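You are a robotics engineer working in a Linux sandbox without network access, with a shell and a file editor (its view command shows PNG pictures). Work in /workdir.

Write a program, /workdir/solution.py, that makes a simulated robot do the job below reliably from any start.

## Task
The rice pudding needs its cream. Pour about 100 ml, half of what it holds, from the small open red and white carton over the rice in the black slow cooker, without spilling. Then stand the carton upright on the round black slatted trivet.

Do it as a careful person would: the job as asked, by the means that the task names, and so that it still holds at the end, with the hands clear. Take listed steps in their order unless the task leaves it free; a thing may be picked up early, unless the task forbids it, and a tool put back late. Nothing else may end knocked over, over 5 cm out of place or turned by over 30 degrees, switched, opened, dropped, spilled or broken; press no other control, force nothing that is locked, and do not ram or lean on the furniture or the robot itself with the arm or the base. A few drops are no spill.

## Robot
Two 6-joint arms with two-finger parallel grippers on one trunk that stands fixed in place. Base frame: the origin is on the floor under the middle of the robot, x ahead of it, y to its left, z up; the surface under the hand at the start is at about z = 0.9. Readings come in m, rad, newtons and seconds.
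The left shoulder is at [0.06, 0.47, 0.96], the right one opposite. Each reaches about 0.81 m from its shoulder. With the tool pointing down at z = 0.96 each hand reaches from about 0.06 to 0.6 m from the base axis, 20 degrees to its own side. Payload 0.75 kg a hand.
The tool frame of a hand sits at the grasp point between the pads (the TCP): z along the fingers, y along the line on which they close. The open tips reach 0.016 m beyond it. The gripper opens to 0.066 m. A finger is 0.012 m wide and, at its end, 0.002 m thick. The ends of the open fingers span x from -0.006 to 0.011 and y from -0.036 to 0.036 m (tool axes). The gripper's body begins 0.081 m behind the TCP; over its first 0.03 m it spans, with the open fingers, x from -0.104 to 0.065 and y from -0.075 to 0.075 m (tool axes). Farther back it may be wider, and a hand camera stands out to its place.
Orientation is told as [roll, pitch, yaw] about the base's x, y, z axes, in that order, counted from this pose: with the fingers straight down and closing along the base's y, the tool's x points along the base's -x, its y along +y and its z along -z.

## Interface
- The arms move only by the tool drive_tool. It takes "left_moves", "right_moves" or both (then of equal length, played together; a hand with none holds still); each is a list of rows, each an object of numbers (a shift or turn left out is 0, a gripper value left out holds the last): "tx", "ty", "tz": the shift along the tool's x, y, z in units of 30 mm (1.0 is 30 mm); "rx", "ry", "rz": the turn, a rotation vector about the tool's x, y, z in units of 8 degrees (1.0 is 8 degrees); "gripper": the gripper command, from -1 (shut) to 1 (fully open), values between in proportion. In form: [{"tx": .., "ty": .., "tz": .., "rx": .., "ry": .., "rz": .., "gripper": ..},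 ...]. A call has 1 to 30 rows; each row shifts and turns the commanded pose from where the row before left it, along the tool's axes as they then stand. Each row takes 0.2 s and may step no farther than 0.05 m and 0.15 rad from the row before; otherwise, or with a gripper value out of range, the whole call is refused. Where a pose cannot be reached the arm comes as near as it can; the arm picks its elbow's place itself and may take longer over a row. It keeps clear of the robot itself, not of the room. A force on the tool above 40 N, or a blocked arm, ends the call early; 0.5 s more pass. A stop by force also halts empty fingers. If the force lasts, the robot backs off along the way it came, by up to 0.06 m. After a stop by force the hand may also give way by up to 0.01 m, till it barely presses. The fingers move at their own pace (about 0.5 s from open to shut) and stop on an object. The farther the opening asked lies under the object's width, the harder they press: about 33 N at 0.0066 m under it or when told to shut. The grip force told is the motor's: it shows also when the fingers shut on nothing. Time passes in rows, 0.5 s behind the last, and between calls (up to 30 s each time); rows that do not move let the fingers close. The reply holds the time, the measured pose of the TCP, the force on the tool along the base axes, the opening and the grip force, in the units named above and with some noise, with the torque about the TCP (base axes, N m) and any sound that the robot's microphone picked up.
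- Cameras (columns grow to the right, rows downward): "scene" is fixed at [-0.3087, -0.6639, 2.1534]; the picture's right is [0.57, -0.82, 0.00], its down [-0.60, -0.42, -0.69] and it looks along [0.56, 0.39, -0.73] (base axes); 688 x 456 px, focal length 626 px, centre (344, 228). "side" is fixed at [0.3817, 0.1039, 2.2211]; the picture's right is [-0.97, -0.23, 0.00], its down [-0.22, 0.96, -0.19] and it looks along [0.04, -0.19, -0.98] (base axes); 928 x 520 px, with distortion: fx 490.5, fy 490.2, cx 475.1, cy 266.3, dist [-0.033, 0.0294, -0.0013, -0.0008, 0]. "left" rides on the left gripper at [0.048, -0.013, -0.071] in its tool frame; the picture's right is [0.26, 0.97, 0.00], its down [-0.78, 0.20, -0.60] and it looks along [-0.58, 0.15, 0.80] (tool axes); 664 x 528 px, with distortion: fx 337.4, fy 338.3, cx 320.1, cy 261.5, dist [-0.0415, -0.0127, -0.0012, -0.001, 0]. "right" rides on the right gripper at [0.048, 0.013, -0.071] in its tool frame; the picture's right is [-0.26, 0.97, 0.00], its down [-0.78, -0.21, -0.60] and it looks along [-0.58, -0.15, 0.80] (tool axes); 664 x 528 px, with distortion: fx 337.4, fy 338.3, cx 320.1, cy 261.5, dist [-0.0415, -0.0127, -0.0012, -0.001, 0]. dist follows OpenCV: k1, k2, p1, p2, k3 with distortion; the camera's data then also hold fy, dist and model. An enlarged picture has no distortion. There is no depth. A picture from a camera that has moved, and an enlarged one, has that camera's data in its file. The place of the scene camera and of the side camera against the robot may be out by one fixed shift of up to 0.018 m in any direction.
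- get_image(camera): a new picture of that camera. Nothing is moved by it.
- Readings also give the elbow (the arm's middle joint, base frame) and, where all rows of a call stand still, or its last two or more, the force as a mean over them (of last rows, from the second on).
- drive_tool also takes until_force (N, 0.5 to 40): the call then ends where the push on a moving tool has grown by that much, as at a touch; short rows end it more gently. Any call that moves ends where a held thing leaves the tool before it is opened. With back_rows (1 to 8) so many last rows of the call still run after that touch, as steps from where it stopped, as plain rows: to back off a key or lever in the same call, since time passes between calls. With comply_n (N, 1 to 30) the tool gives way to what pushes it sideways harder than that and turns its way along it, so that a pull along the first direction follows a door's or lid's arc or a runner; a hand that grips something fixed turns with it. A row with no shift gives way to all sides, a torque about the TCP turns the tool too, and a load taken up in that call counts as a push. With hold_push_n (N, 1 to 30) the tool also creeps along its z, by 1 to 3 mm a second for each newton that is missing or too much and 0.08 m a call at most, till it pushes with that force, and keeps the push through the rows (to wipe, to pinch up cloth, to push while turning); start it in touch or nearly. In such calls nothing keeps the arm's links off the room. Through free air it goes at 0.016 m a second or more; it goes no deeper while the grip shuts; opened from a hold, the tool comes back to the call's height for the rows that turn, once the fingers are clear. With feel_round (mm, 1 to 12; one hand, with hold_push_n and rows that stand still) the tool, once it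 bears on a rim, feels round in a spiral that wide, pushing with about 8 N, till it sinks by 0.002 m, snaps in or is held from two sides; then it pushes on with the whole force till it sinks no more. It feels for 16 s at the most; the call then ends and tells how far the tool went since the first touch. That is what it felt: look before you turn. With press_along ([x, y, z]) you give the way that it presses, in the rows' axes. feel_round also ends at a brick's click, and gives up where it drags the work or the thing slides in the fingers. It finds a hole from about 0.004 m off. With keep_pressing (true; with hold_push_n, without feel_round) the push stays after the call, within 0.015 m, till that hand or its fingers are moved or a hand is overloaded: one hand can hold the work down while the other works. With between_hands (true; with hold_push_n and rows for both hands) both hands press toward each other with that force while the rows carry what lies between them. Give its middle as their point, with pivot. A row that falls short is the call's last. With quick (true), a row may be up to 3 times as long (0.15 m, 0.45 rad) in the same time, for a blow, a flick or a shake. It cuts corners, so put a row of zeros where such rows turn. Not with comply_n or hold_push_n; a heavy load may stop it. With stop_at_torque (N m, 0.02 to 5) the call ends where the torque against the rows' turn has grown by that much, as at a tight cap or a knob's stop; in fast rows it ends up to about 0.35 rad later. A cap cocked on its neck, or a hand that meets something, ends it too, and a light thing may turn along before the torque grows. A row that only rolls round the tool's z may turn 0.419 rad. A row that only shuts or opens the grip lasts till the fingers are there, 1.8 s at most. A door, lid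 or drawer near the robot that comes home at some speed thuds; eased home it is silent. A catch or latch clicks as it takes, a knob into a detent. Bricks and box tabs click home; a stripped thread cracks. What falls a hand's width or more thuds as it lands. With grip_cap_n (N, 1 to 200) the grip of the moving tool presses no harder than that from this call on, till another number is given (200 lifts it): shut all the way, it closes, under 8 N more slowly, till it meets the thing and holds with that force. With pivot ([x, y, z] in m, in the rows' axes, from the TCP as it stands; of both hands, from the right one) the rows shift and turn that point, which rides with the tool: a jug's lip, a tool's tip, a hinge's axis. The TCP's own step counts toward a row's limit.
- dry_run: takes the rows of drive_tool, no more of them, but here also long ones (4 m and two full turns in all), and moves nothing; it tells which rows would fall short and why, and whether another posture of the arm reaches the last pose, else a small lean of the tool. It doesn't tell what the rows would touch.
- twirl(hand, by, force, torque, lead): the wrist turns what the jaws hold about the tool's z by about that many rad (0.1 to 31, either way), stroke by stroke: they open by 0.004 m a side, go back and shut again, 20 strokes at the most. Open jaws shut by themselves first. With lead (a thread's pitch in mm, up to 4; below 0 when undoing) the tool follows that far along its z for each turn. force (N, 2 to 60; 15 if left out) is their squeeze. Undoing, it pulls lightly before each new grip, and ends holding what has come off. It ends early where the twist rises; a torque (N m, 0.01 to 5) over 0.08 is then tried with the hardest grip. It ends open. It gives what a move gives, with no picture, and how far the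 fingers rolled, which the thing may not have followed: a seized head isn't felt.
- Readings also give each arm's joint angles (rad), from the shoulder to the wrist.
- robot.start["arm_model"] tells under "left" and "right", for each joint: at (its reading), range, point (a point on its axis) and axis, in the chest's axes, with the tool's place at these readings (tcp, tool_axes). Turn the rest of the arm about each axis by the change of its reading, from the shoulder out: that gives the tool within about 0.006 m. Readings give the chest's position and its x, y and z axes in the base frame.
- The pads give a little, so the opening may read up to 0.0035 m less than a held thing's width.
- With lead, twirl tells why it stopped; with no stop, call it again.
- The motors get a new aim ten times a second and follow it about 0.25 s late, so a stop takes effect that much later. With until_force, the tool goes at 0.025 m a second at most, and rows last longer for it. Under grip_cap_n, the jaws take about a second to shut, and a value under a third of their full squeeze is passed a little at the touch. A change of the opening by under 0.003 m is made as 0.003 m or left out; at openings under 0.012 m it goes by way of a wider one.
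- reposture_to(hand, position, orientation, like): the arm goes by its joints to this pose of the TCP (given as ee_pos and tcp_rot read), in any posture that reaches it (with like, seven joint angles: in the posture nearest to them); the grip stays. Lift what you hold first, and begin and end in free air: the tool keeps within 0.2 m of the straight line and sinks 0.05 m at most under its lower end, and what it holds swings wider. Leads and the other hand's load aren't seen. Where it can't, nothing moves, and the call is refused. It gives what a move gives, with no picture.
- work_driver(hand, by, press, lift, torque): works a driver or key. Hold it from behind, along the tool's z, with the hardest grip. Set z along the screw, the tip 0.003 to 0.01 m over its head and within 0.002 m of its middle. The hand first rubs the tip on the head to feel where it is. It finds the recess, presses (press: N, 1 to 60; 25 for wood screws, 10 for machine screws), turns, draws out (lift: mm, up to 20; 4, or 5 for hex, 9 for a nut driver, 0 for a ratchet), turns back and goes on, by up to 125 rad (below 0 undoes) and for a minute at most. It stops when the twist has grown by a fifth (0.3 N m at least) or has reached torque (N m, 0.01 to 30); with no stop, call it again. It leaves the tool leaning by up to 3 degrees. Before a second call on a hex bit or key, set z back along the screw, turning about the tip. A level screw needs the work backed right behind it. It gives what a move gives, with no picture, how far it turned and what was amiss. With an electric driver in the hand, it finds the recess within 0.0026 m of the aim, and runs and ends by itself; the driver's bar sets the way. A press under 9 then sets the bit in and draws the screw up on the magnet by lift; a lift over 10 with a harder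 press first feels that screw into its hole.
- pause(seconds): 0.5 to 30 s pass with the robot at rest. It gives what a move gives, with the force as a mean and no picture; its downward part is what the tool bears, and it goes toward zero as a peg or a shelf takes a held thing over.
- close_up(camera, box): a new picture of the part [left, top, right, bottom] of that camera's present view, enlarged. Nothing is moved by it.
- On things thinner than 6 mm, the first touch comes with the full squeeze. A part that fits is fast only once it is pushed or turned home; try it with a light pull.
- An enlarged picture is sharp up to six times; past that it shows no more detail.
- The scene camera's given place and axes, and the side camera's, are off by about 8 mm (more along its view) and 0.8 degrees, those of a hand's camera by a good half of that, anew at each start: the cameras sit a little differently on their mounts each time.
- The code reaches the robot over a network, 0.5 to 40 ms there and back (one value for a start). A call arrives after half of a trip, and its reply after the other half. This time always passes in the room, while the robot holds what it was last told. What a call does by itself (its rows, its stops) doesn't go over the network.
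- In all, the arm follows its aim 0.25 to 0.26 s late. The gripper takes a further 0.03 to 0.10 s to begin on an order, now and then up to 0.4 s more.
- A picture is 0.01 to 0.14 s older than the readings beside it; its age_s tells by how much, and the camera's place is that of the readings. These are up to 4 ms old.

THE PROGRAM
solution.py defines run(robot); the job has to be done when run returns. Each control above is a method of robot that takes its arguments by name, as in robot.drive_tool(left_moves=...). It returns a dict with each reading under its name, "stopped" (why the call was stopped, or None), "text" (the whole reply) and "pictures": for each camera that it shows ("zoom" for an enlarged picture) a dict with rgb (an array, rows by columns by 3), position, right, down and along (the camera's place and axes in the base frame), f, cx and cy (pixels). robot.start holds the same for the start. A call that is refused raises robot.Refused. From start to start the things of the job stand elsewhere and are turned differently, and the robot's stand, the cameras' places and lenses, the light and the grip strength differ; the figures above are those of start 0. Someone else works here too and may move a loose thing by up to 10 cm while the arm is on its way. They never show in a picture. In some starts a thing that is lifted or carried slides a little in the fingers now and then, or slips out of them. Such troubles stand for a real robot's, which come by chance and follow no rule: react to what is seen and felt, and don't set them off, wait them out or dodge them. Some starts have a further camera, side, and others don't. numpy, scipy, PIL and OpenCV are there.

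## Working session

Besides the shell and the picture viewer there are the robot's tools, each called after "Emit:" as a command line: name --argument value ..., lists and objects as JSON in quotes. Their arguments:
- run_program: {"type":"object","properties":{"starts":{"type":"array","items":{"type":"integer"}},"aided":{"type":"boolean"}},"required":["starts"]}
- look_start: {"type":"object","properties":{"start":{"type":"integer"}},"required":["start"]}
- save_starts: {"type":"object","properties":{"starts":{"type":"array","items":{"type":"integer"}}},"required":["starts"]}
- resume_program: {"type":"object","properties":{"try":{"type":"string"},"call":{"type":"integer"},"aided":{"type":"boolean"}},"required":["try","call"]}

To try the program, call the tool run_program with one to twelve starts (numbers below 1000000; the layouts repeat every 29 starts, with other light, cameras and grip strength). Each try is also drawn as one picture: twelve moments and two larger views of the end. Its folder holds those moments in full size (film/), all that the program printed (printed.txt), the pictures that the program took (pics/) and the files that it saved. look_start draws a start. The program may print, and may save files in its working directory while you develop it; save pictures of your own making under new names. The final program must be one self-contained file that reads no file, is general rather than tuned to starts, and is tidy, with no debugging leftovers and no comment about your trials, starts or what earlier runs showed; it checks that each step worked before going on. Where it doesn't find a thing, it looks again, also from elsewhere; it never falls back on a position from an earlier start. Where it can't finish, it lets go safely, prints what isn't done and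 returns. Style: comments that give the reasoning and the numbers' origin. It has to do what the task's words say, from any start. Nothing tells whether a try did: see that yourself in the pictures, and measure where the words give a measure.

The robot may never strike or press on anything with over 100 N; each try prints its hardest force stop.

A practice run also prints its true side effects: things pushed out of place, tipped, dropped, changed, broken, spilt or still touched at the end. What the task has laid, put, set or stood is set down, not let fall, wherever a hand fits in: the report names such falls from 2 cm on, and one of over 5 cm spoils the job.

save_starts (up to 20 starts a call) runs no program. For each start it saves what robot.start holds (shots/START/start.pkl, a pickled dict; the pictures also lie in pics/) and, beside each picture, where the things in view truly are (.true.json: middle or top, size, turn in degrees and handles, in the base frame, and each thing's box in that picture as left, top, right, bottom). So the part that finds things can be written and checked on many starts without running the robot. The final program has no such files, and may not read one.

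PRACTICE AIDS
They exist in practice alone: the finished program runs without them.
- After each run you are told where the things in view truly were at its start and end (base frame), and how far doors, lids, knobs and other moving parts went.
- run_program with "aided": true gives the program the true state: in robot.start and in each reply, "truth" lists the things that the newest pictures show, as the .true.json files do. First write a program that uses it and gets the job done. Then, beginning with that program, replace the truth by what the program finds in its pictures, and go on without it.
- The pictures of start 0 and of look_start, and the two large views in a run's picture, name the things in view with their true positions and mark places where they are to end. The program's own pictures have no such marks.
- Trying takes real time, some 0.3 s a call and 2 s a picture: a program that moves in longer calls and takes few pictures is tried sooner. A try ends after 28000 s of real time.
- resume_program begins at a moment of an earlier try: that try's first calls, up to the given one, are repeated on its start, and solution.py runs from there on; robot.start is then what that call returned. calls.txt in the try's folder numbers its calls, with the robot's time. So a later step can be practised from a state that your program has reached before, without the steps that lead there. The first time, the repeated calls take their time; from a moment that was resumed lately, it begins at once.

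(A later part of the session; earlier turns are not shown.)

View /workdir/dev/m_051.png

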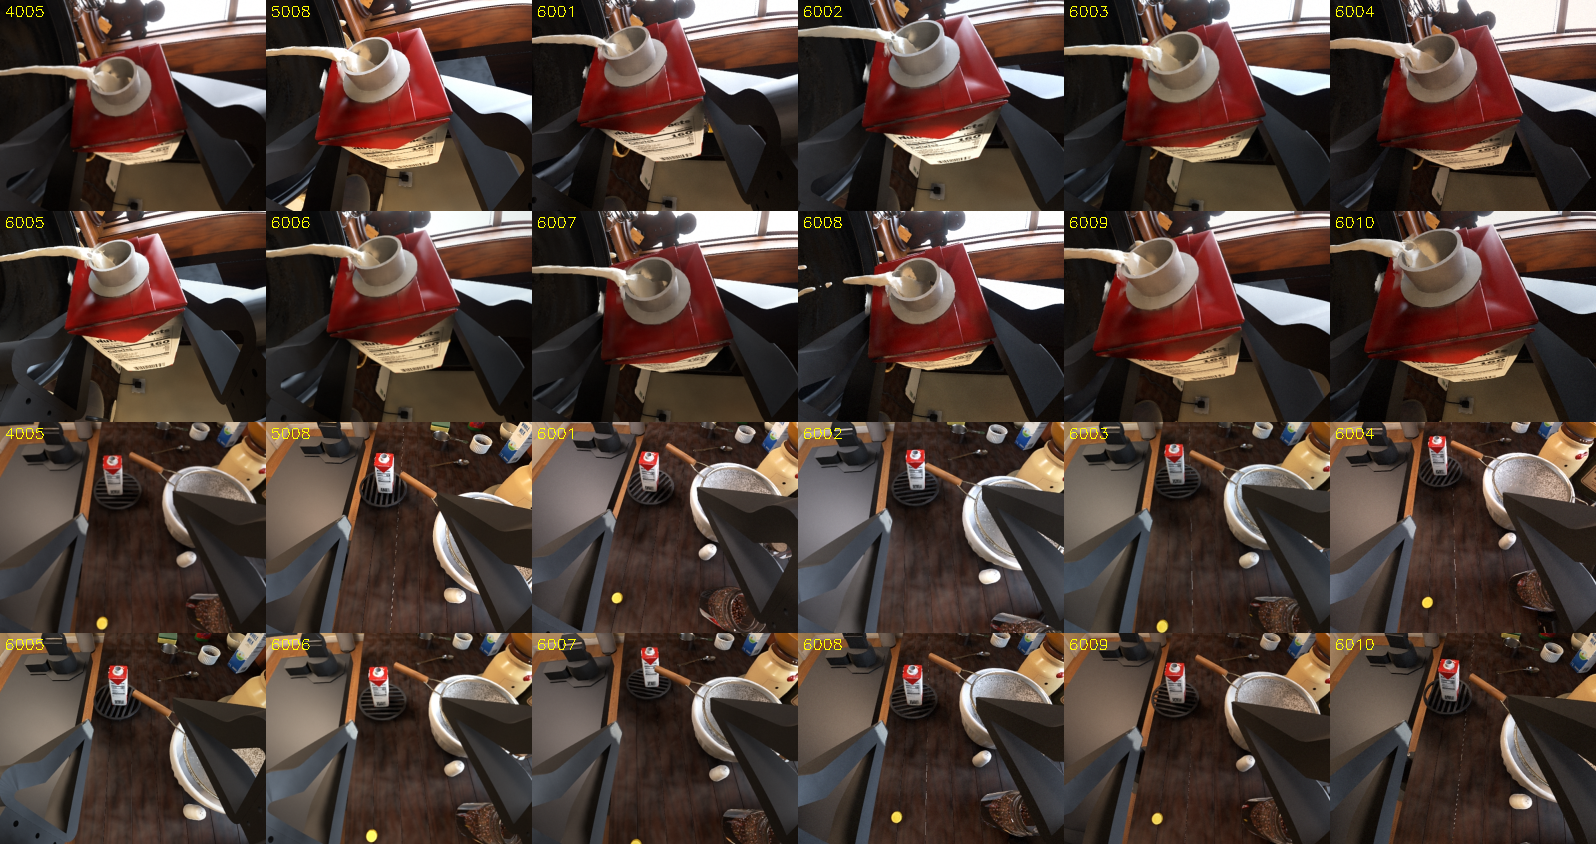

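Emit:
run_program --starts '[6011,6012,6013,6014,6015,6016,6017,6018,6019,6020,6021,6022]'

```text
start 6011: the program ran to its end; ended at 187 s after 140 calls; force stops 0; side effects: none; picture: runs/052_start6011/film.png
truly, at the start (base frame, m): heavy cream carton middle [0.39, -0.05, 0.966], turned -90.0 degrees; stoneware crock middle [0.75, -0.35, 1.008], turned -90.0 degrees; trivet middle [0.353, 0.205, 0.909], turned -81.0 degrees; lid middle [0.33, -0.25, 0.905], turned -90.0 degrees; stoneware jug middle [0.62, -0.556, 0.993], turned 94.0 degrees; measuring cup middle [0.62, 0.54, 0.926], turned -15.0 degrees; slow cooker dial middle [0.603, -0.35, 0.943], turned to 0.0 degrees (shut 0.0, open 180.0); cinnamon sugar jar middle [0.594, -0.23, 0.981], turned -90.0 degrees; spoon middle [0.61, 0.42, 0.909], turned 10.0 degrees; top drawer middle [0.495, 0.475, 0.778], slid to 0.0 (shut 0.0, open 0.465)
truly, at the end (base frame, m): heavy cream carton middle [0.359, 0.202, 0.984], turned -89.0 degrees; stoneware crock middle [0.75, -0.35, 1.008], turned -90.0 degrees; trivet middle [0.353, 0.205, 0.909], turned -81.0 degrees; mesh strainer middle [0.57, 0.059, 1.018], turned -38.0 degrees; cinnamon sugar jar middle [0.594, -0.23, 0.981], turned -90.0 degrees; salt shaker middle [0.566, -0.094, 0.935], turned -90.0 degrees; lid middle [0.33, -0.25, 0.905], turned -90.0 degrees; mixing bowl middle [0.611, 0.026, 0.974], turned -90.0 degrees; wooden spoon middle [0.703, -0.29, 1.042], turned -5.0 degrees; slow cooker dial middle [0.603, -0.35, 0.943], turned to 0.0 degrees (shut 0.0, open 180.0); cork stopper middle [0.747, -0.061, 0.974], turned -60.0 degrees
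truly, parts that move: slow cooker dial turns from 0 (shut) to 180 (open) degrees: 0 at the start, 0 to 0 on the way, 0 at the end; top drawer slides from 0 (shut) to 465 (open) mm: 0 at the start, 0 to 0 on the way, 0 at the end; clear jar wire bail turns from 0 (shut) to 104 (open) degrees: 104 at the start, 104 to 104 on the way, 104 at the end
Done.

start 6012: the program ran to its end; ended at 273 s after 207 calls; force stops 0; side effects: none; picture: runs/052_start6012/film.png
truly, at the start (base frame, m): heavy cream carton middle [0.39, 0.0, 0.966], turned -90.0 degrees; stoneware crock middle [0.75, -0.3, 1.008], turned -90.0 degrees; trivet middle [0.341, 0.255, 0.909], turned -104.0 degrees; stoneware jug middle [0.62, -0.506, 0.993], turned 94.0 degrees; lid middle [0.33, -0.2, 0.905], turned -90.0 degrees; measuring cup middle [0.62, 0.59, 0.926], turned -15.0 degrees; slow cooker dial middle [0.603, -0.3, 0.943], turned to 0.0 degrees (shut 0.0, open 180.0); spoon middle [0.61, 0.47, 0.909], turned 10.0 degrees; top drawer middle [0.495, 0.525, 0.778], slid to 0.0 (shut 0.0, open 0.465)
truly, at the end (base frame, m): heavy cream carton middle [0.351, 0.251, 0.984], turned -89.0 degrees; stoneware crock middle [0.75, -0.3, 1.008], turned -90.0 degrees; trivet middle [0.341, 0.255, 0.909], turned -104.0 degrees; cinnamon sugar jar middle [0.594, -0.18, 0.981], turned -90.0 degrees; lid middle [0.33, -0.2, 0.905], turned -90.0 degrees; salt shaker middle [0.566, -0.044, 0.935], turned -90.0 degrees; mesh strainer middle [0.57, 0.109, 1.018], turned -38.0 degrees; wooden spoon middle [0.703, -0.24, 1.042], turned -5.0 degrees; mixing bowl middle [0.611, 0.076, 0.974], turned -90.0 degrees; slow cooker dial middle [0.603, -0.3, 0.943], turned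 to 0.0 degrees (shut 0.0, open 180.0)
truly, parts that move: slow cooker dial turns from 0 (shut) to 180 (open) degrees: 0 at the start, 0 to 0 on the way, 0 at the end; top drawer slides from 0 (shut) to 465 (open) mm: 0 at the start, 0 to 0 on the way, 0 at the end; clear jar wire bail turns from 0 (shut) to 104 (open) degrees: 104 at the start, 104 to 104 on the way, 104 at the end
While standing the carton on the trivet: the left arm stopped: stopped in row 15 (left hand): the held thing left the tool; the commanded pose is now the measured one.
While clearing the hands: the carton is not in the left hand.
While standing the carton on the trivet: the carton has slid in the left hand.
While standing the carton on the trivet: the carton has slid in the left hand.
Done.

start 6013: the program ran to its end; ended at 212 s after 157 calls; force stops 0; side effects: none; picture: runs/052_start6013/film.png
truly, at the start (base frame, m): heavy cream carton middle [0.39, -0.05, 0.966], turned -90.0 degrees; stoneware crock middle [0.75, -0.35, 1.008], turned -90.0 degrees; trivet middle [0.339, 0.158, 0.909], turned 95.0 degrees; lid middle [0.33, -0.25, 0.905], turned -90.0 degrees; stoneware jug middle [0.62, -0.556, 0.993], turned 94.0 degrees; measuring cup middle [0.62, 0.54, 0.926], turned -15.0 degrees; slow cooker dial middle [0.603, -0.35, 0.943], turned to 0.0 degrees (shut 0.0, open 180.0); cinnamon sugar jar middle [0.594, -0.23, 0.981], turned -90.0 degrees; spoon middle [0.61, 0.42, 0.909], turned 10.0 degrees; top drawer middle [0.495, 0.475, 0.778], slid to 0.0 (shut 0.0, open 0.465)
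truly, at the end (base frame, m): heavy cream carton middle [0.346, 0.154, 0.984], turned -89.0 degrees; stoneware crock middle [0.75, -0.35, 1.008], turned -90.0 degrees; trivet middle [0.339, 0.158, 0.909], turned 95.0 degrees; cinnamon sugar jar middle [0.594, -0.23, 0.981], turned -90.0 degrees; lid middle [0.33, -0.25, 0.905], turned -90.0 degrees; wooden spoon middle [0.703, -0.29, 1.042], turned -5.0 degrees; salt shaker middle [0.566, -0.094, 0.935], turned -90.0 degrees; slow cooker dial middle [0.603, -0.35, 0.943], turned to 0.0 degrees (shut 0.0, open 180.0); mesh strainer middle [0.57, 0.059, 1.018], turned -38.0 degrees; mixing bowl middle [0.611, 0.026, 0.974], turned -90.0 degrees
truly, parts that move: slow cooker dial turns from 0 (shut) to 180 (open) degrees: 0 at the start, 0 to 0 on the way, 0 at the end; top drawer slides from 0 (shut) to 465 (open) mm: 0 at the start, 0 to 0 on the way, 0 at the end; clear jar wire bail turns from 0 (shut) to 104 (open) degrees: 104 at the start, 104 to 104 on the way, 104 at the end
While pouring the cream: the right arm stopped: stopped in row 3 (right hand): the held thing left the tool; the commanded pose is now the measured one.
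While clearing the hands: the carton is not in the right hand.
Done.

start 6014: the program ran to its end; ended at 181 s after 134 calls; force stops 0; side effects: none; picture: runs/052_start6014/film.png
truly, at the start (base frame, m): heavy cream carton middle [0.39, 0.0, 0.966], turned -90.0 degrees; stoneware crock middle [0.75, -0.3, 1.008], turned -90.0 degrees; trivet middle [0.358, 0.282, 0.909], turned 169.0 degrees; stoneware jug middle [0.62, -0.506, 0.993], turned 94.0 degrees; lid middle [0.33, -0.2, 0.905], turned -90.0 degrees; measuring cup middle [0.62, 0.59, 0.926], turned -15.0 degrees; slow cooker dial middle [0.603, -0.3, 0.943], turned to 0.0 degrees (shut 0.0, open 180.0); spoon middle [0.61, 0.47, 0.909], turned 10.0 degrees; top drawer middle [0.495, 0.525, 0.778], slid to 0.0 (shut 0.0, open 0.465)
truly, at the end (base frame, m): heavy cream carton middle [0.356, 0.277, 0.984], turned -91.0 degrees; stoneware crock middle [0.75, -0.3, 1.008], turned -90.0 degrees; trivet middle [0.358, 0.282, 0.909], turned 169.0 degrees; cinnamon sugar jar middle [0.594, -0.18, 0.981], turned -90.0 degrees; lid middle [0.33, -0.2, 0.905], turned -90.0 degrees; salt shaker middle [0.566, -0.044, 0.935], turned -90.0 degrees; mesh strainer middle [0.57, 0.109, 1.018], turned -38.0 degrees; wooden spoon middle [0.703, -0.24, 1.042], turned -5.0 degrees; mixing bowl middle [0.611, 0.076, 0.974], turned -90.0 degrees; slow cooker dial middle [0.603, -0.3, 0.943], turned to 0.0 degrees (shut 0.0, open 180.0); cork stopper middle [0.747, -0.011, 0.974], turned -60.0 degrees
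truly, parts that move: slow cooker dial turns from 0 (shut) to 180 (open) degrees: 0 at the start, 0 to 0 on the way, 0 at the end; top drawer slides from 0 (shut) to 465 (open) mm: 0 at the start, 0 to 0 on the way, 0 at the end; clear jar wire bail turns from 0 (shut) to 104 (open) degrees: 104 at the start, 104 to 104 on the way, 104 at the end
Done.

start 6015: the program ran to its end; ended at 182 s after 132 calls; force stops 0; side effects: none; picture: runs/052_start6015/film.png
truly, at the start (base frame, m): heavy cream carton middle [0.39, -0.15, 0.966], turned -90.0 degrees; stoneware crock middle [0.75, -0.45, 1.008], turned -90.0 degrees; trivet middle [0.325, 0.168, 0.909], turned 0.0 degrees; lid middle [0.33, -0.35, 0.905], turned -90.0 degrees; slow cooker dial middle [0.603, -0.45, 0.943], turned to 0.0 degrees (shut 0.0, open 180.0); measuring cup middle [0.62, 0.44, 0.926], turned -15.0 degrees; cinnamon sugar jar middle [0.594, -0.33, 0.981], turned -90.0 degrees; stoneware jug middle [0.62, -0.656, 0.993], turned 94.0 degrees; sponge middle [0.6, 0.61, 0.916]; wooden spoon middle [0.702, -0.39, 1.042], turned -5.0 degrees; top drawer middle [0.495, 0.375, 0.778], slid to 0.0 (shut 0.0, open 0.465); salt shaker middle [0.566, -0.194, 0.935], turned -90.0 degrees; spoon middle [0.61, 0.32, 0.909], turned 10.0 degrees
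truly, at the end (base frame, m): heavy cream carton middle [0.335, 0.164, 0.984], turned -91.0 degrees; stoneware crock middle [0.75, -0.45, 1.008], turned -90.0 degrees; trivet middle [0.325, 0.168, 0.909], turned 0.0 degrees; mesh strainer middle [0.57, -0.041, 1.018], turned -38.0 degrees; salt shaker middle [0.566, -0.194, 0.935], turned -90.0 degrees; mixing bowl middle [0.611, -0.074, 0.974], turned -90.0 degrees; cinnamon sugar jar middle [0.594, -0.33, 0.981], turned -90.0 degrees; lid middle [0.33, -0.35, 0.905], turned -90.0 degrees; wooden spoon middle [0.703, -0.39, 1.042], turned -5.0 degrees; cork stopper middle [0.747, -0.161, 0.974], turned -60.0 degrees; slow cooker dial middle [0.603, -0.45, 0.943], turned to 0.0 degrees (shut 0.0, open 180.0)
truly, parts that move: slow cooker dial turns from 0 (shut) to 180 (open) degrees: 0 at the start, 0 to 0 on the way, 0 at the end; top drawer slides from 0 (shut) to 465 (open) mm: 0 at the start, 0 to 0 on the way, 0 at the end; clear jar wire bail turns from 0 (shut) to 104 (open) degrees: 104 at the start, 104 to 104 on the way, 104 at the end
Done.

start 6016: the program ran to its end; ended at 178 s after 134 calls; force stops 0; side effects: none; picture: runs/052_start6016/film.png
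truly, at the start (base frame, m): heavy cream carton middle [0.39, -0.05, 0.966], turned -90.0 degrees; stoneware crock middle [0.75, -0.35, 1.008], turned -90.0 degrees; trivet middle [0.354, 0.103, 0.909], turned 1.0 degrees; lid middle [0.33, -0.25, 0.905], turned -90.0 degrees; stoneware jug middle [0.62, -0.556, 0.993], turned 94.0 degrees; measuring cup middle [0.62, 0.54, 0.926], turned -15.0 degrees; slow cooker dial middle [0.603, -0.35, 0.943], turned to 0.0 degrees (shut 0.0, open 180.0); cinnamon sugar jar middle [0.594, -0.23, 0.981], turned -90.0 degrees; spoon middle [0.61, 0.42, 0.909], turned 10.0 degrees; top drawer middle [0.495, 0.475, 0.778], slid to 0.0 (shut 0.0, open 0.465)
truly, at the end (base frame, m): heavy cream carton middle [0.366, 0.103, 0.984], turned -90.0 degrees; stoneware crock middle [0.75, -0.35, 1.008], turned -90.0 degrees; trivet middle [0.354, 0.103, 0.909], turned 1.0 degrees; cinnamon sugar jar middle [0.594, -0.23, 0.981], turned -90.0 degrees; lid middle [0.33, -0.25, 0.905], turned -90.0 degrees; salt shaker middle [0.566, -0.094, 0.935], turned -90.0 degrees; wooden spoon middle [0.703, -0.29, 1.042], turned -5.0 degrees; mesh strainer middle [0.57, 0.059, 1.018], turned -38.0 degrees; slow cooker dial middle [0.603, -0.35, 0.943], turned to 0.0 degrees (shut 0.0, open 180.0); mixing bowl middle [0.611, 0.026, 0.974], turned -90.0 degrees
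truly, parts that move: slow cooker dial turns from 0 (shut) to 180 (open) degrees: 0 at the start, 0 to 0 on the way, 0 at the end; top drawer slides from 0 (shut) to 465 (open) mm: 0 at the start, 0 to 0 on the way, 0 at the end; clear jar wire bail turns from 0 (shut) to 104 (open) degrees: 104 at the start, 104 to 104 on the way, 104 at the end
Done.

start 6017: the program ran to its end; ended at 259 s after 187 calls; force stops 0; side effects: none; picture: runs/052_start6017/film.png
truly, at the start (base frame, m): heavy cream carton middle [0.39, -0.05, 0.966], turned -90.0 degrees; stoneware crock middle [0.75, -0.35, 1.008], turned -90.0 degrees; trivet middle [0.353, 0.283, 0.909], turned 115.0 degrees; lid middle [0.33, -0.25, 0.905], turned -90.0 degrees; stoneware jug middle [0.62, -0.556, 0.993], turned 94.0 degrees; measuring cup middle [0.62, 0.54, 0.926], turned -15.0 degrees; slow cooker dial middle [0.603, -0.35, 0.943], turned to 0.0 degrees (shut 0.0, open 180.0); cinnamon sugar jar middle [0.594, -0.23, 0.981], turned -90.0 degrees; spoon middle [0.61, 0.42, 0.909], turned 10.0 degrees; top drawer middle [0.495, 0.475, 0.778], slid to 0.0 (shut 0.0, open 0.465)
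truly, at the end (base frame, m): heavy cream carton middle [0.365, 0.278, 0.984], turned -90.0 degrees; stoneware crock middle [0.75, -0.35, 1.008], turned -90.0 degrees; trivet middle [0.353, 0.283, 0.909], turned 115.0 degrees; mesh strainer middle [0.57, 0.059, 1.018], turned -38.0 degrees; cinnamon sugar jar middle [0.594, -0.23, 0.981], turned -90.0 degrees; salt shaker middle [0.566, -0.094, 0.935], turned -90.0 degrees; lid middle [0.33, -0.25, 0.905], turned -90.0 degrees; mixing bowl middle [0.611, 0.026, 0.974], turned -90.0 degrees; wooden spoon middle [0.703, -0.29, 1.042], turned -5.0 degrees; slow cooker dial middle [0.603, -0.35, 0.943], turned to 0.0 degrees (shut 0.0, open 180.0); cork stopper middle [0.747, -0.061, 0.974], turned -60.0 degrees
truly, parts that move: slow cooker dial turns from 0 (shut) to 180 (open) degrees: 0 at the start, 0 to 0 on the way, 0 at the end; top drawer slides from 0 (shut) to 465 (open) mm: 0 at the start, 0 to 0 on the way, 0 at the end; clear jar wire bail turns from 0 (shut) to 104 (open) degrees: 104 at the start, 104 to 104 on the way, 104 at the end; second drawer slides from 0 (shut) to 465 (open) mm: 0 at the start, 0 to 0 on the way, 0 at the end
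While pouring the cream: the carton has slid in the right hand.
While pouring the cream: the right arm stopped: stopped in row 3 (right hand): the held thing left the tool; the commanded pose is now the measured one.
While clearing the hands: the carton is not in the right hand.
Done.

start 6018: the program ran to its end; ended at 184 s after 136 calls; force stops 0; side effects: none; picture: runs/052_start6018/film.png
truly, at the start (base frame, m): heavy cream carton middle [0.39, -0.05, 0.966], turned -90.0 degrees; stoneware crock middle [0.75, -0.35, 1.008], turned -90.0 degrees; trivet middle [0.348, 0.213, 0.909], turned 157.0 degrees; lid middle [0.33, -0.25, 0.905], turned -90.0 degrees; stoneware jug middle [0.62, -0.556, 0.993], turned 94.0 degrees; measuring cup middle [0.62, 0.54, 0.926], turned -15.0 degrees; slow cooker dial middle [0.603, -0.35, 0.943], turned to 0.0 degrees (shut 0.0, open 180.0); cinnamon sugar jar middle [0.594, -0.23, 0.981], turned -90.0 degrees; spoon middle [0.61, 0.42, 0.909], turned 10.0 degrees; top drawer middle [0.495, 0.475, 0.778], slid to 0.0 (shut 0.0, open 0.465)
truly, at the end (base frame, m): heavy cream carton middle [0.357, 0.208, 0.984], turned -91.0 degrees; stoneware crock middle [0.75, -0.35, 1.008], turned -90.0 degrees; trivet middle [0.348, 0.213, 0.909], turned 156.0 degrees; mesh strainer middle [0.57, 0.059, 1.018], turned -38.0 degrees; cinnamon sugar jar middle [0.594, -0.23, 0.981], turned -90.0 degrees; salt shaker middle [0.566, -0.094, 0.935], turned -90.0 degrees; lid middle [0.33, -0.25, 0.905], turned -90.0 degrees; mixing bowl middle [0.611, 0.026, 0.974], turned -90.0 degrees; wooden spoon middle [0.703, -0.29, 1.042], turned -5.0 degrees; slow cooker dial middle [0.603, -0.35, 0.943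], turned to 0.0 degrees (shut 0.0, open 180.0); cork stopper middle [0.747, -0.061, 0.974], turned -60.0 degrees
truly, parts that move: slow cooker dial turns from 0 (shut) to 180 (open) degrees: 0 at the start, 0 to 0 on the way, 0 at the end; top drawer slides from 0 (shut) to 465 (open) mm: 0 at the start, 0 to 0 on the way, 0 at the end; clear jar wire bail turns from 0 (shut) to 104 (open) degrees: 104 at the start, 104 to 104 on the way, 104 at the end
Done.

start 6019: the program ran to its end; ended at 186 s after 136 calls; force stops 0; side effects: none; picture: runs/052_start6019/film.png
truly, at the start (base frame, m): heavy cream carton middle [0.39, -0.05, 0.966], turned -90.0 degrees; stoneware crock middle [0.75, -0.35, 1.008], turned -90.0 degrees; trivet middle [0.338, 0.202, 0.909], turned 168.0 degrees; lid middle [0.33, -0.25, 0.905], turned -90.0 degrees; stoneware jug middle [0.62, -0.556, 0.993], turned 94.0 degrees; measuring cup middle [0.62, 0.54, 0.926], turned -15.0 degrees; slow cooker dial middle [0.603, -0.35, 0.943], turned to 0.0 degrees (shut 0.0, open 180.0); cinnamon sugar jar middle [0.594, -0.23, 0.981], turned -90.0 degrees; spoon middle [0.61, 0.42, 0.909], turned 10.0 degrees; top drawer middle [0.495, 0.475, 0.778], slid to 0.0 (shut 0.0, open 0.465)
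truly, at the end (base frame, m): heavy cream carton middle [0.349, 0.198, 0.984], turned -90.0 degrees; stoneware crock middle [0.75, -0.35, 1.008], turned -90.0 degrees; trivet middle [0.338, 0.202, 0.909], turned 168.0 degrees; mesh strainer middle [0.57, 0.059, 1.018], turned -38.0 degrees; cinnamon sugar jar middle [0.594, -0.23, 0.981], turned -90.0 degrees; salt shaker middle [0.566, -0.094, 0.935], turned -90.0 degrees; lid middle [0.33, -0.25, 0.905], turned -90.0 degrees; mixing bowl middle [0.611, 0.026, 0.974], turned -90.0 degrees; wooden spoon middle [0.703, -0.29, 1.042], turned -5.0 degrees; slow cooker dial middle [0.603, -0.35, 0.943], turned to 0.0 degrees (shut 0.0, open 180.0); cork stopper middle [0.747, -0.061, 0.974], turned -60.0 degrees
truly, parts that move: slow cooker dial turns from 0 (shut) to 180 (open) degrees: 0 at the start, 0 to 0 on the way, 0 at the end; top drawer slides from 0 (shut) to 465 (open) mm: 0 at the start, 0 to 0 on the way, 0 at the end; clear jar wire bail turns from 0 (shut) to 104 (open) degrees: 104 at the start, 104 to 104 on the way, 104 at the end
Done.

start 6020: the program ran to its end; ended at 215 s after 162 calls; force stops 0; side effects: none; picture: runs/052_start6020/film.png
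truly, at the start (base frame, m): heavy cream carton middle [0.39, -0.05, 0.966], turned -90.0 degrees; stoneware crock middle [0.75, -0.35, 1.008], turned -90.0 degrees; trivet middle [0.354, 0.132, 0.909], turned -22.0 degrees; lid middle [0.33, -0.25, 0.905], turned -90.0 degrees; stoneware jug middle [0.62, -0.556, 0.993], turned 94.0 degrees; measuring cup middle [0.62, 0.54, 0.926], turned -15.0 degrees; slow cooker dial middle [0.603, -0.35, 0.943], turned to 0.0 degrees (shut 0.0, open 180.0); cinnamon sugar jar middle [0.594, -0.23, 0.981], turned -90.0 degrees; spoon middle [0.61, 0.42, 0.909], turned 10.0 degrees; top drawer middle [0.495, 0.475, 0.778], slid to 0.0 (shut 0.0, open 0.465)
truly, at the end (base frame, m): heavy cream carton middle [0.362, 0.125, 0.984], turned -89.0 degrees; stoneware crock middle [0.75, -0.35, 1.008], turned -90.0 degrees; trivet middle [0.354, 0.132, 0.909], turned -22.0 degrees; cinnamon sugar jar middle [0.594, -0.23, 0.981], turned -90.0 degrees; lid middle [0.33, -0.25, 0.905], turned -90.0 degrees; wooden spoon middle [0.703, -0.29, 1.042], turned -5.0 degrees; salt shaker middle [0.566, -0.094, 0.935], turned -90.0 degrees; slow cooker dial middle [0.603, -0.35, 0.943], turned to 0.0 degrees (shut 0.0, open 180.0); mesh strainer middle [0.57, 0.059, 1.018], turned -38.0 degrees; mixing bowl middle [0.611, 0.026, 0.974], turned -90.0 degrees
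truly, parts that move: slow cooker dial turns from 0 (shut) to 180 (open) degrees: 0 at the start, 0 to 0 on the way, 0 at the end; top drawer slides from 0 (shut) to 465 (open) mm: 0 at the start, 0 to 0 on the way, 0 at the end; clear jar wire bail turns from 0 (shut) to 104 (open) degrees: 104 at the start, 104 to 104 on the way, 104 at the end
While pouring the cream: the carton has slid in the right hand.
Done.

start 6021: the program ran to its end; ended at 185 s after 139 calls; force stops 0; side effects: none; picture: runs/052_start6021/film.png
truly, at the start (base frame, m): heavy cream carton middle [0.39, -0.05, 0.966], turned -90.0 degrees; stoneware crock middle [0.75, -0.35, 1.008], turned -90.0 degrees; trivet middle [0.368, 0.176, 0.909], turned 15.0 degrees; lid middle [0.33, -0.25, 0.905], turned -90.0 degrees; stoneware jug middle [0.62, -0.556, 0.993], turned 94.0 degrees; measuring cup middle [0.62, 0.54, 0.926], turned -15.0 degrees; slow cooker dial middle [0.603, -0.35, 0.943], turned to 0.0 degrees (shut 0.0, open 180.0); spoon middle [0.61, 0.42, 0.909], turned 10.0 degrees; cinnamon sugar jar middle [0.594, -0.23, 0.981], turned -90.0 degrees; top drawer middle [0.495, 0.475, 0.778], slid to 0.0 (shut 0.0, open 0.465)
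truly, at the end (base frame, m): heavy cream carton middle [0.353, 0.174, 0.984], turned -89.0 degrees; stoneware crock middle [0.75, -0.35, 1.008], turned -90.0 degrees; trivet middle [0.368, 0.176, 0.909], turned 15.0 degrees; mesh strainer middle [0.57, 0.059, 1.018], turned -38.0 degrees; cinnamon sugar jar middle [0.594, -0.23, 0.981], turned -90.0 degrees; salt shaker middle [0.566, -0.094, 0.935], turned -90.0 degrees; lid middle [0.33, -0.25, 0.905], turned -90.0 degrees; mixing bowl middle [0.611, 0.026, 0.974], turned -90.0 degrees; wooden spoon middle [0.703, -0.29, 1.042], turned -5.0 degrees; slow cooker dial middle [0.603, -0.35, 0.943], turned to 0.0 degrees (shut 0.0, open 180.0); cork stopper middle [0.747, -0.061, 0.974], turned -60.0 degrees
truly, parts that move: slow cooker dial turns from 0 (shut) to 180 (open) degrees: 0 at the start, 0 to 0 on the way, 0 at the end; top drawer slides from 0 (shut) to 465 (open) mm: 0 at the start, 0 to 0 on the way, 0 at the end; clear jar wire bail turns from 0 (shut) to 104 (open) degrees: 104 at the start, 104 to 104 on the way, 104 at the end
Done.

start 6022: the program ran to its end; ended at 178 s after 134 calls; force stops 0; side effects: none; picture: runs/052_start6022/film.png
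truly, at the start (base frame, m): heavy cream carton middle [0.39, -0.1, 0.966], turned -90.0 degrees; stoneware crock middle [0.75, -0.4, 1.008], turned -90.0 degrees; trivet middle [0.349, 0.152, 0.909], turned 12.0 degrees; lid middle [0.33, -0.3, 0.905], turned -90.0 degrees; measuring cup middle [0.62, 0.49, 0.926], turned -15.0 degrees; slow cooker dial middle [0.603, -0.4, 0.943], turned to 0.0 degrees (shut 0.0, open 180.0); stoneware jug middle [0.62, -0.606, 0.993], turned 94.0 degrees; cinnamon sugar jar middle [0.594, -0.28, 0.981], turned -90.0 degrees; sponge middle [0.6, 0.66, 0.916]; top drawer middle [0.495, 0.425, 0.778], slid to 0.0 (shut 0.0, open 0.465); spoon middle [0.61, 0.37, 0.909], turned 10.0 degrees; wooden spoon middle [0.702, -0.34, 1.042], turned -5.0 degrees
truly, at the end (base frame, m): heavy cream carton middle [0.356, 0.148, 0.984], turned -91.0 degrees; stoneware crock middle [0.75, -0.4, 1.008], turned -90.0 degrees; trivet middle [0.349, 0.152, 0.909], turned 12.0 degrees; mesh strainer middle [0.57, 0.009, 1.018], turned -38.0 degrees; salt shaker middle [0.566, -0.144, 0.935], turned -90.0 degrees; cinnamon sugar jar middle [0.594, -0.28, 0.981], turned -90.0 degrees; mixing bowl middle [0.611, -0.024, 0.974], turned -90.0 degrees; lid middle [0.33, -0.3, 0.905], turned -90.0 degrees; wooden spoon middle [0.703, -0.34, 1.042], turned -5.0 degrees; cork stopper middle [0.747, -0.111, 0.974], turned -60.0 degrees; slow cooker dial middle [0.603, -0.4, 0.943], turned to 0.0 degrees (shut 0.0, open 180.0)
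truly, parts that move: slow cooker dial turns from 0 (shut) to 180 (open) degrees: 0 at the start, 0 to 0 on the way, 0 at the end; top drawer slides from 0 (shut) to 465 (open) mm: 0 at the start, 0 to 0 on the way, 0 at the end; clear jar wire bail turns from 0 (shut) to 104 (open) degrees: 104 at the start, 104 to 104 on the way, 104 at the end
Done.
```

```bash
cd /workdir; python3 dev/chk37.py 052; for n in 6008:051 6002:051 6017:052; do grep -n -A6 pause runs/${n#*:}_start${n%:*}/calls.txt | tail -8 | tr '\n' ';'; echo; done
```

```text
6011 one-degree steps 25 last pause call 85
6012 one-degree steps 22 last pause call 79
6013 one-degree steps 23 last pause call 102
6014 one-degree steps 22 last pause call 79
6015 one-degree steps 21 last pause call 77
6016 one-degree steps 22 last pause call 79
6017 one-degree steps 25 last pause call 132
6018 one-degree steps 23 last pause call 81
6019 one-degree steps 23 last pause call 81
6020 one-degree steps 23 last pause call 107
6021 one-degree steps 22 last pause call 79
6022 one-degree steps 22 last pause call 79
74-74 88.9 s drive_tool;75:75 92.4 s pause;76-76 92.4 s get_image;77-77 93.7 s drive_tool;78-78 98.2 s drive_tool;79-79 103.5 s drive_tool;80-80 103.5 s get_image;81-81 104.2 s get_image;
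80-80 94.0 s drive_tool;81:81 97.5 s pause;82-82 97.6 s get_image;83-83 98.9 s drive_tool;84-84 103.6 s drive_tool;85-85 109.0 s drive_tool;86-86 109.0 s get_image;87-87 109.7 s get_image;
131-131 166.4 s drive_tool;132:132 169.9 s pause;133-133 170.0 s get_image;134-134 171.3 s drive_tool;135-135 176.2 s drive_tool;136-136 181.6 s drive_tool;137-137 181.6 s get_image;138-138 182.4 s get_image;
```

View /workdir/dev/m_052.png

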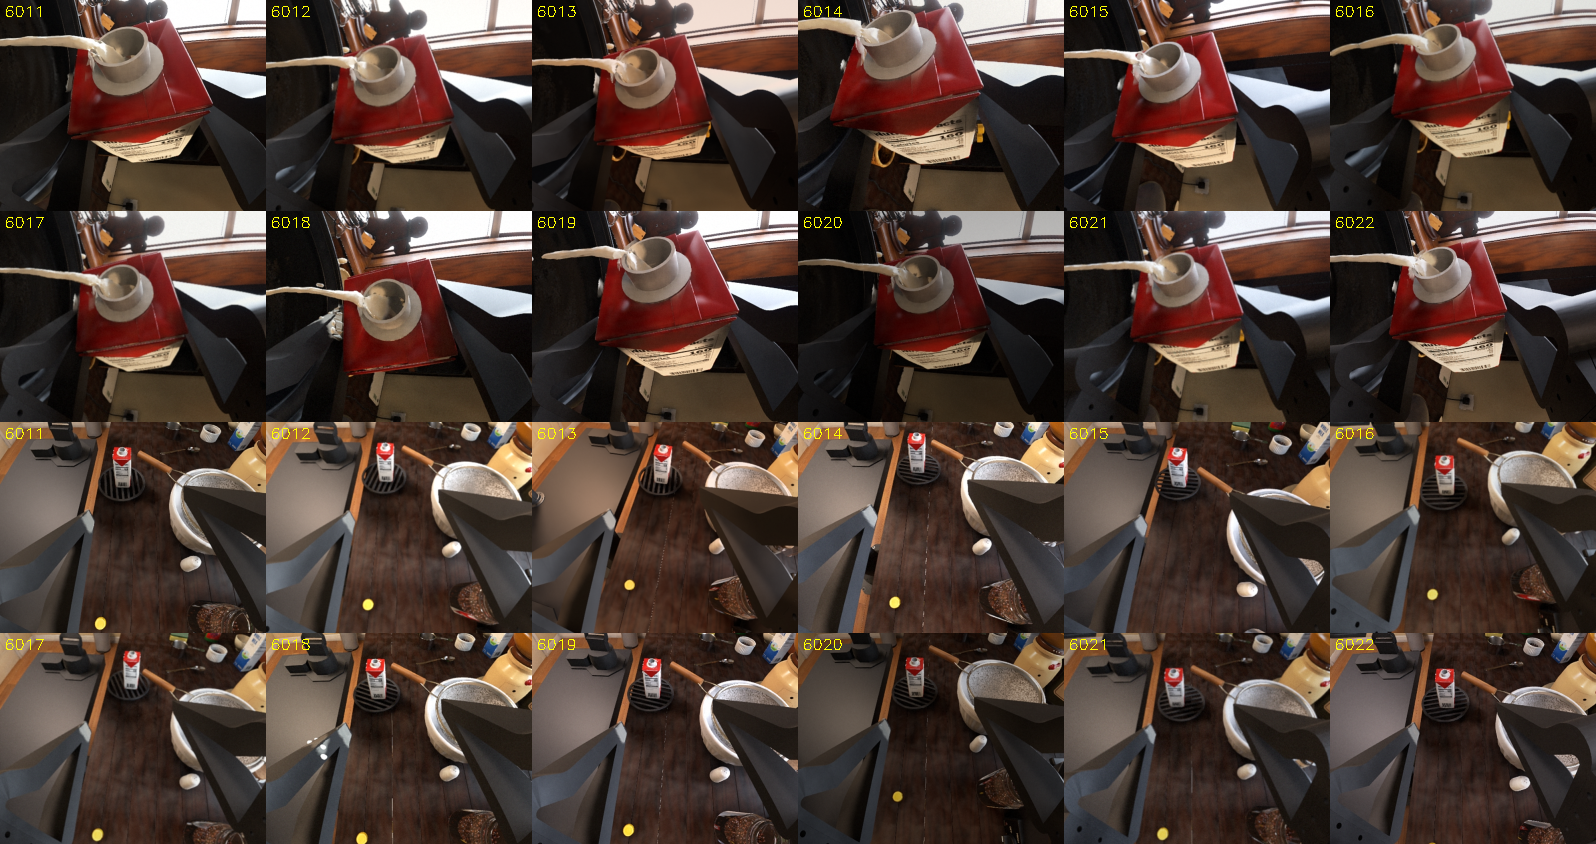

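```bash
cd /workdir && cmp solution.py dev/final_v8.py && echo same && cat dev/rest.py && ls -d */ | head -50
```

```text
same
import numpy as np
from scipy.spatial.transform import Rotation as R

def run(robot):
    r = robot.start
    pos = np.array(r["right_ee_pos"]); rot = R.from_euler("xyz", r["right_tcp_rot"]).as_matrix() * [-1, 1, -1]
    level = np.array([[0.0, 0, 1], [0, -1, 0], [1, 0, 0]])
    want = R.from_euler("ZYX", [55, 15, -60], degrees=True).as_matrix() @ level
    n, rows, now = 25, [], rot
    w = R.from_matrix(rot.T @ want).as_rotvec() / n
    d = (np.array([0.42, -0.22, 1.19]) - pos) / n
    for _ in range(n):
        t = now.T @ d / 0.03; a = w / np.radians(8)
        rows.append(dict(tx=t[0], ty=t[1], tz=t[2], rx=a[0], ry=a[1], rz=a[2]))
        now = now @ R.from_rotvec(w).as_matrix()
    robot.drive_tool(right_moves=[{k: float(v) for k, v in row.items()} for row in rows])
    for _ in range(3):
        r = robot.drive_tool(right_moves=[{"rz": -1.4 / 8}] * 30)
    r = robot.pause(seconds=20)
    print("width", r["right_grip_width"], "q", r["right_joint angles"])
dev/
pics/
runs/
shots/
start0/
```

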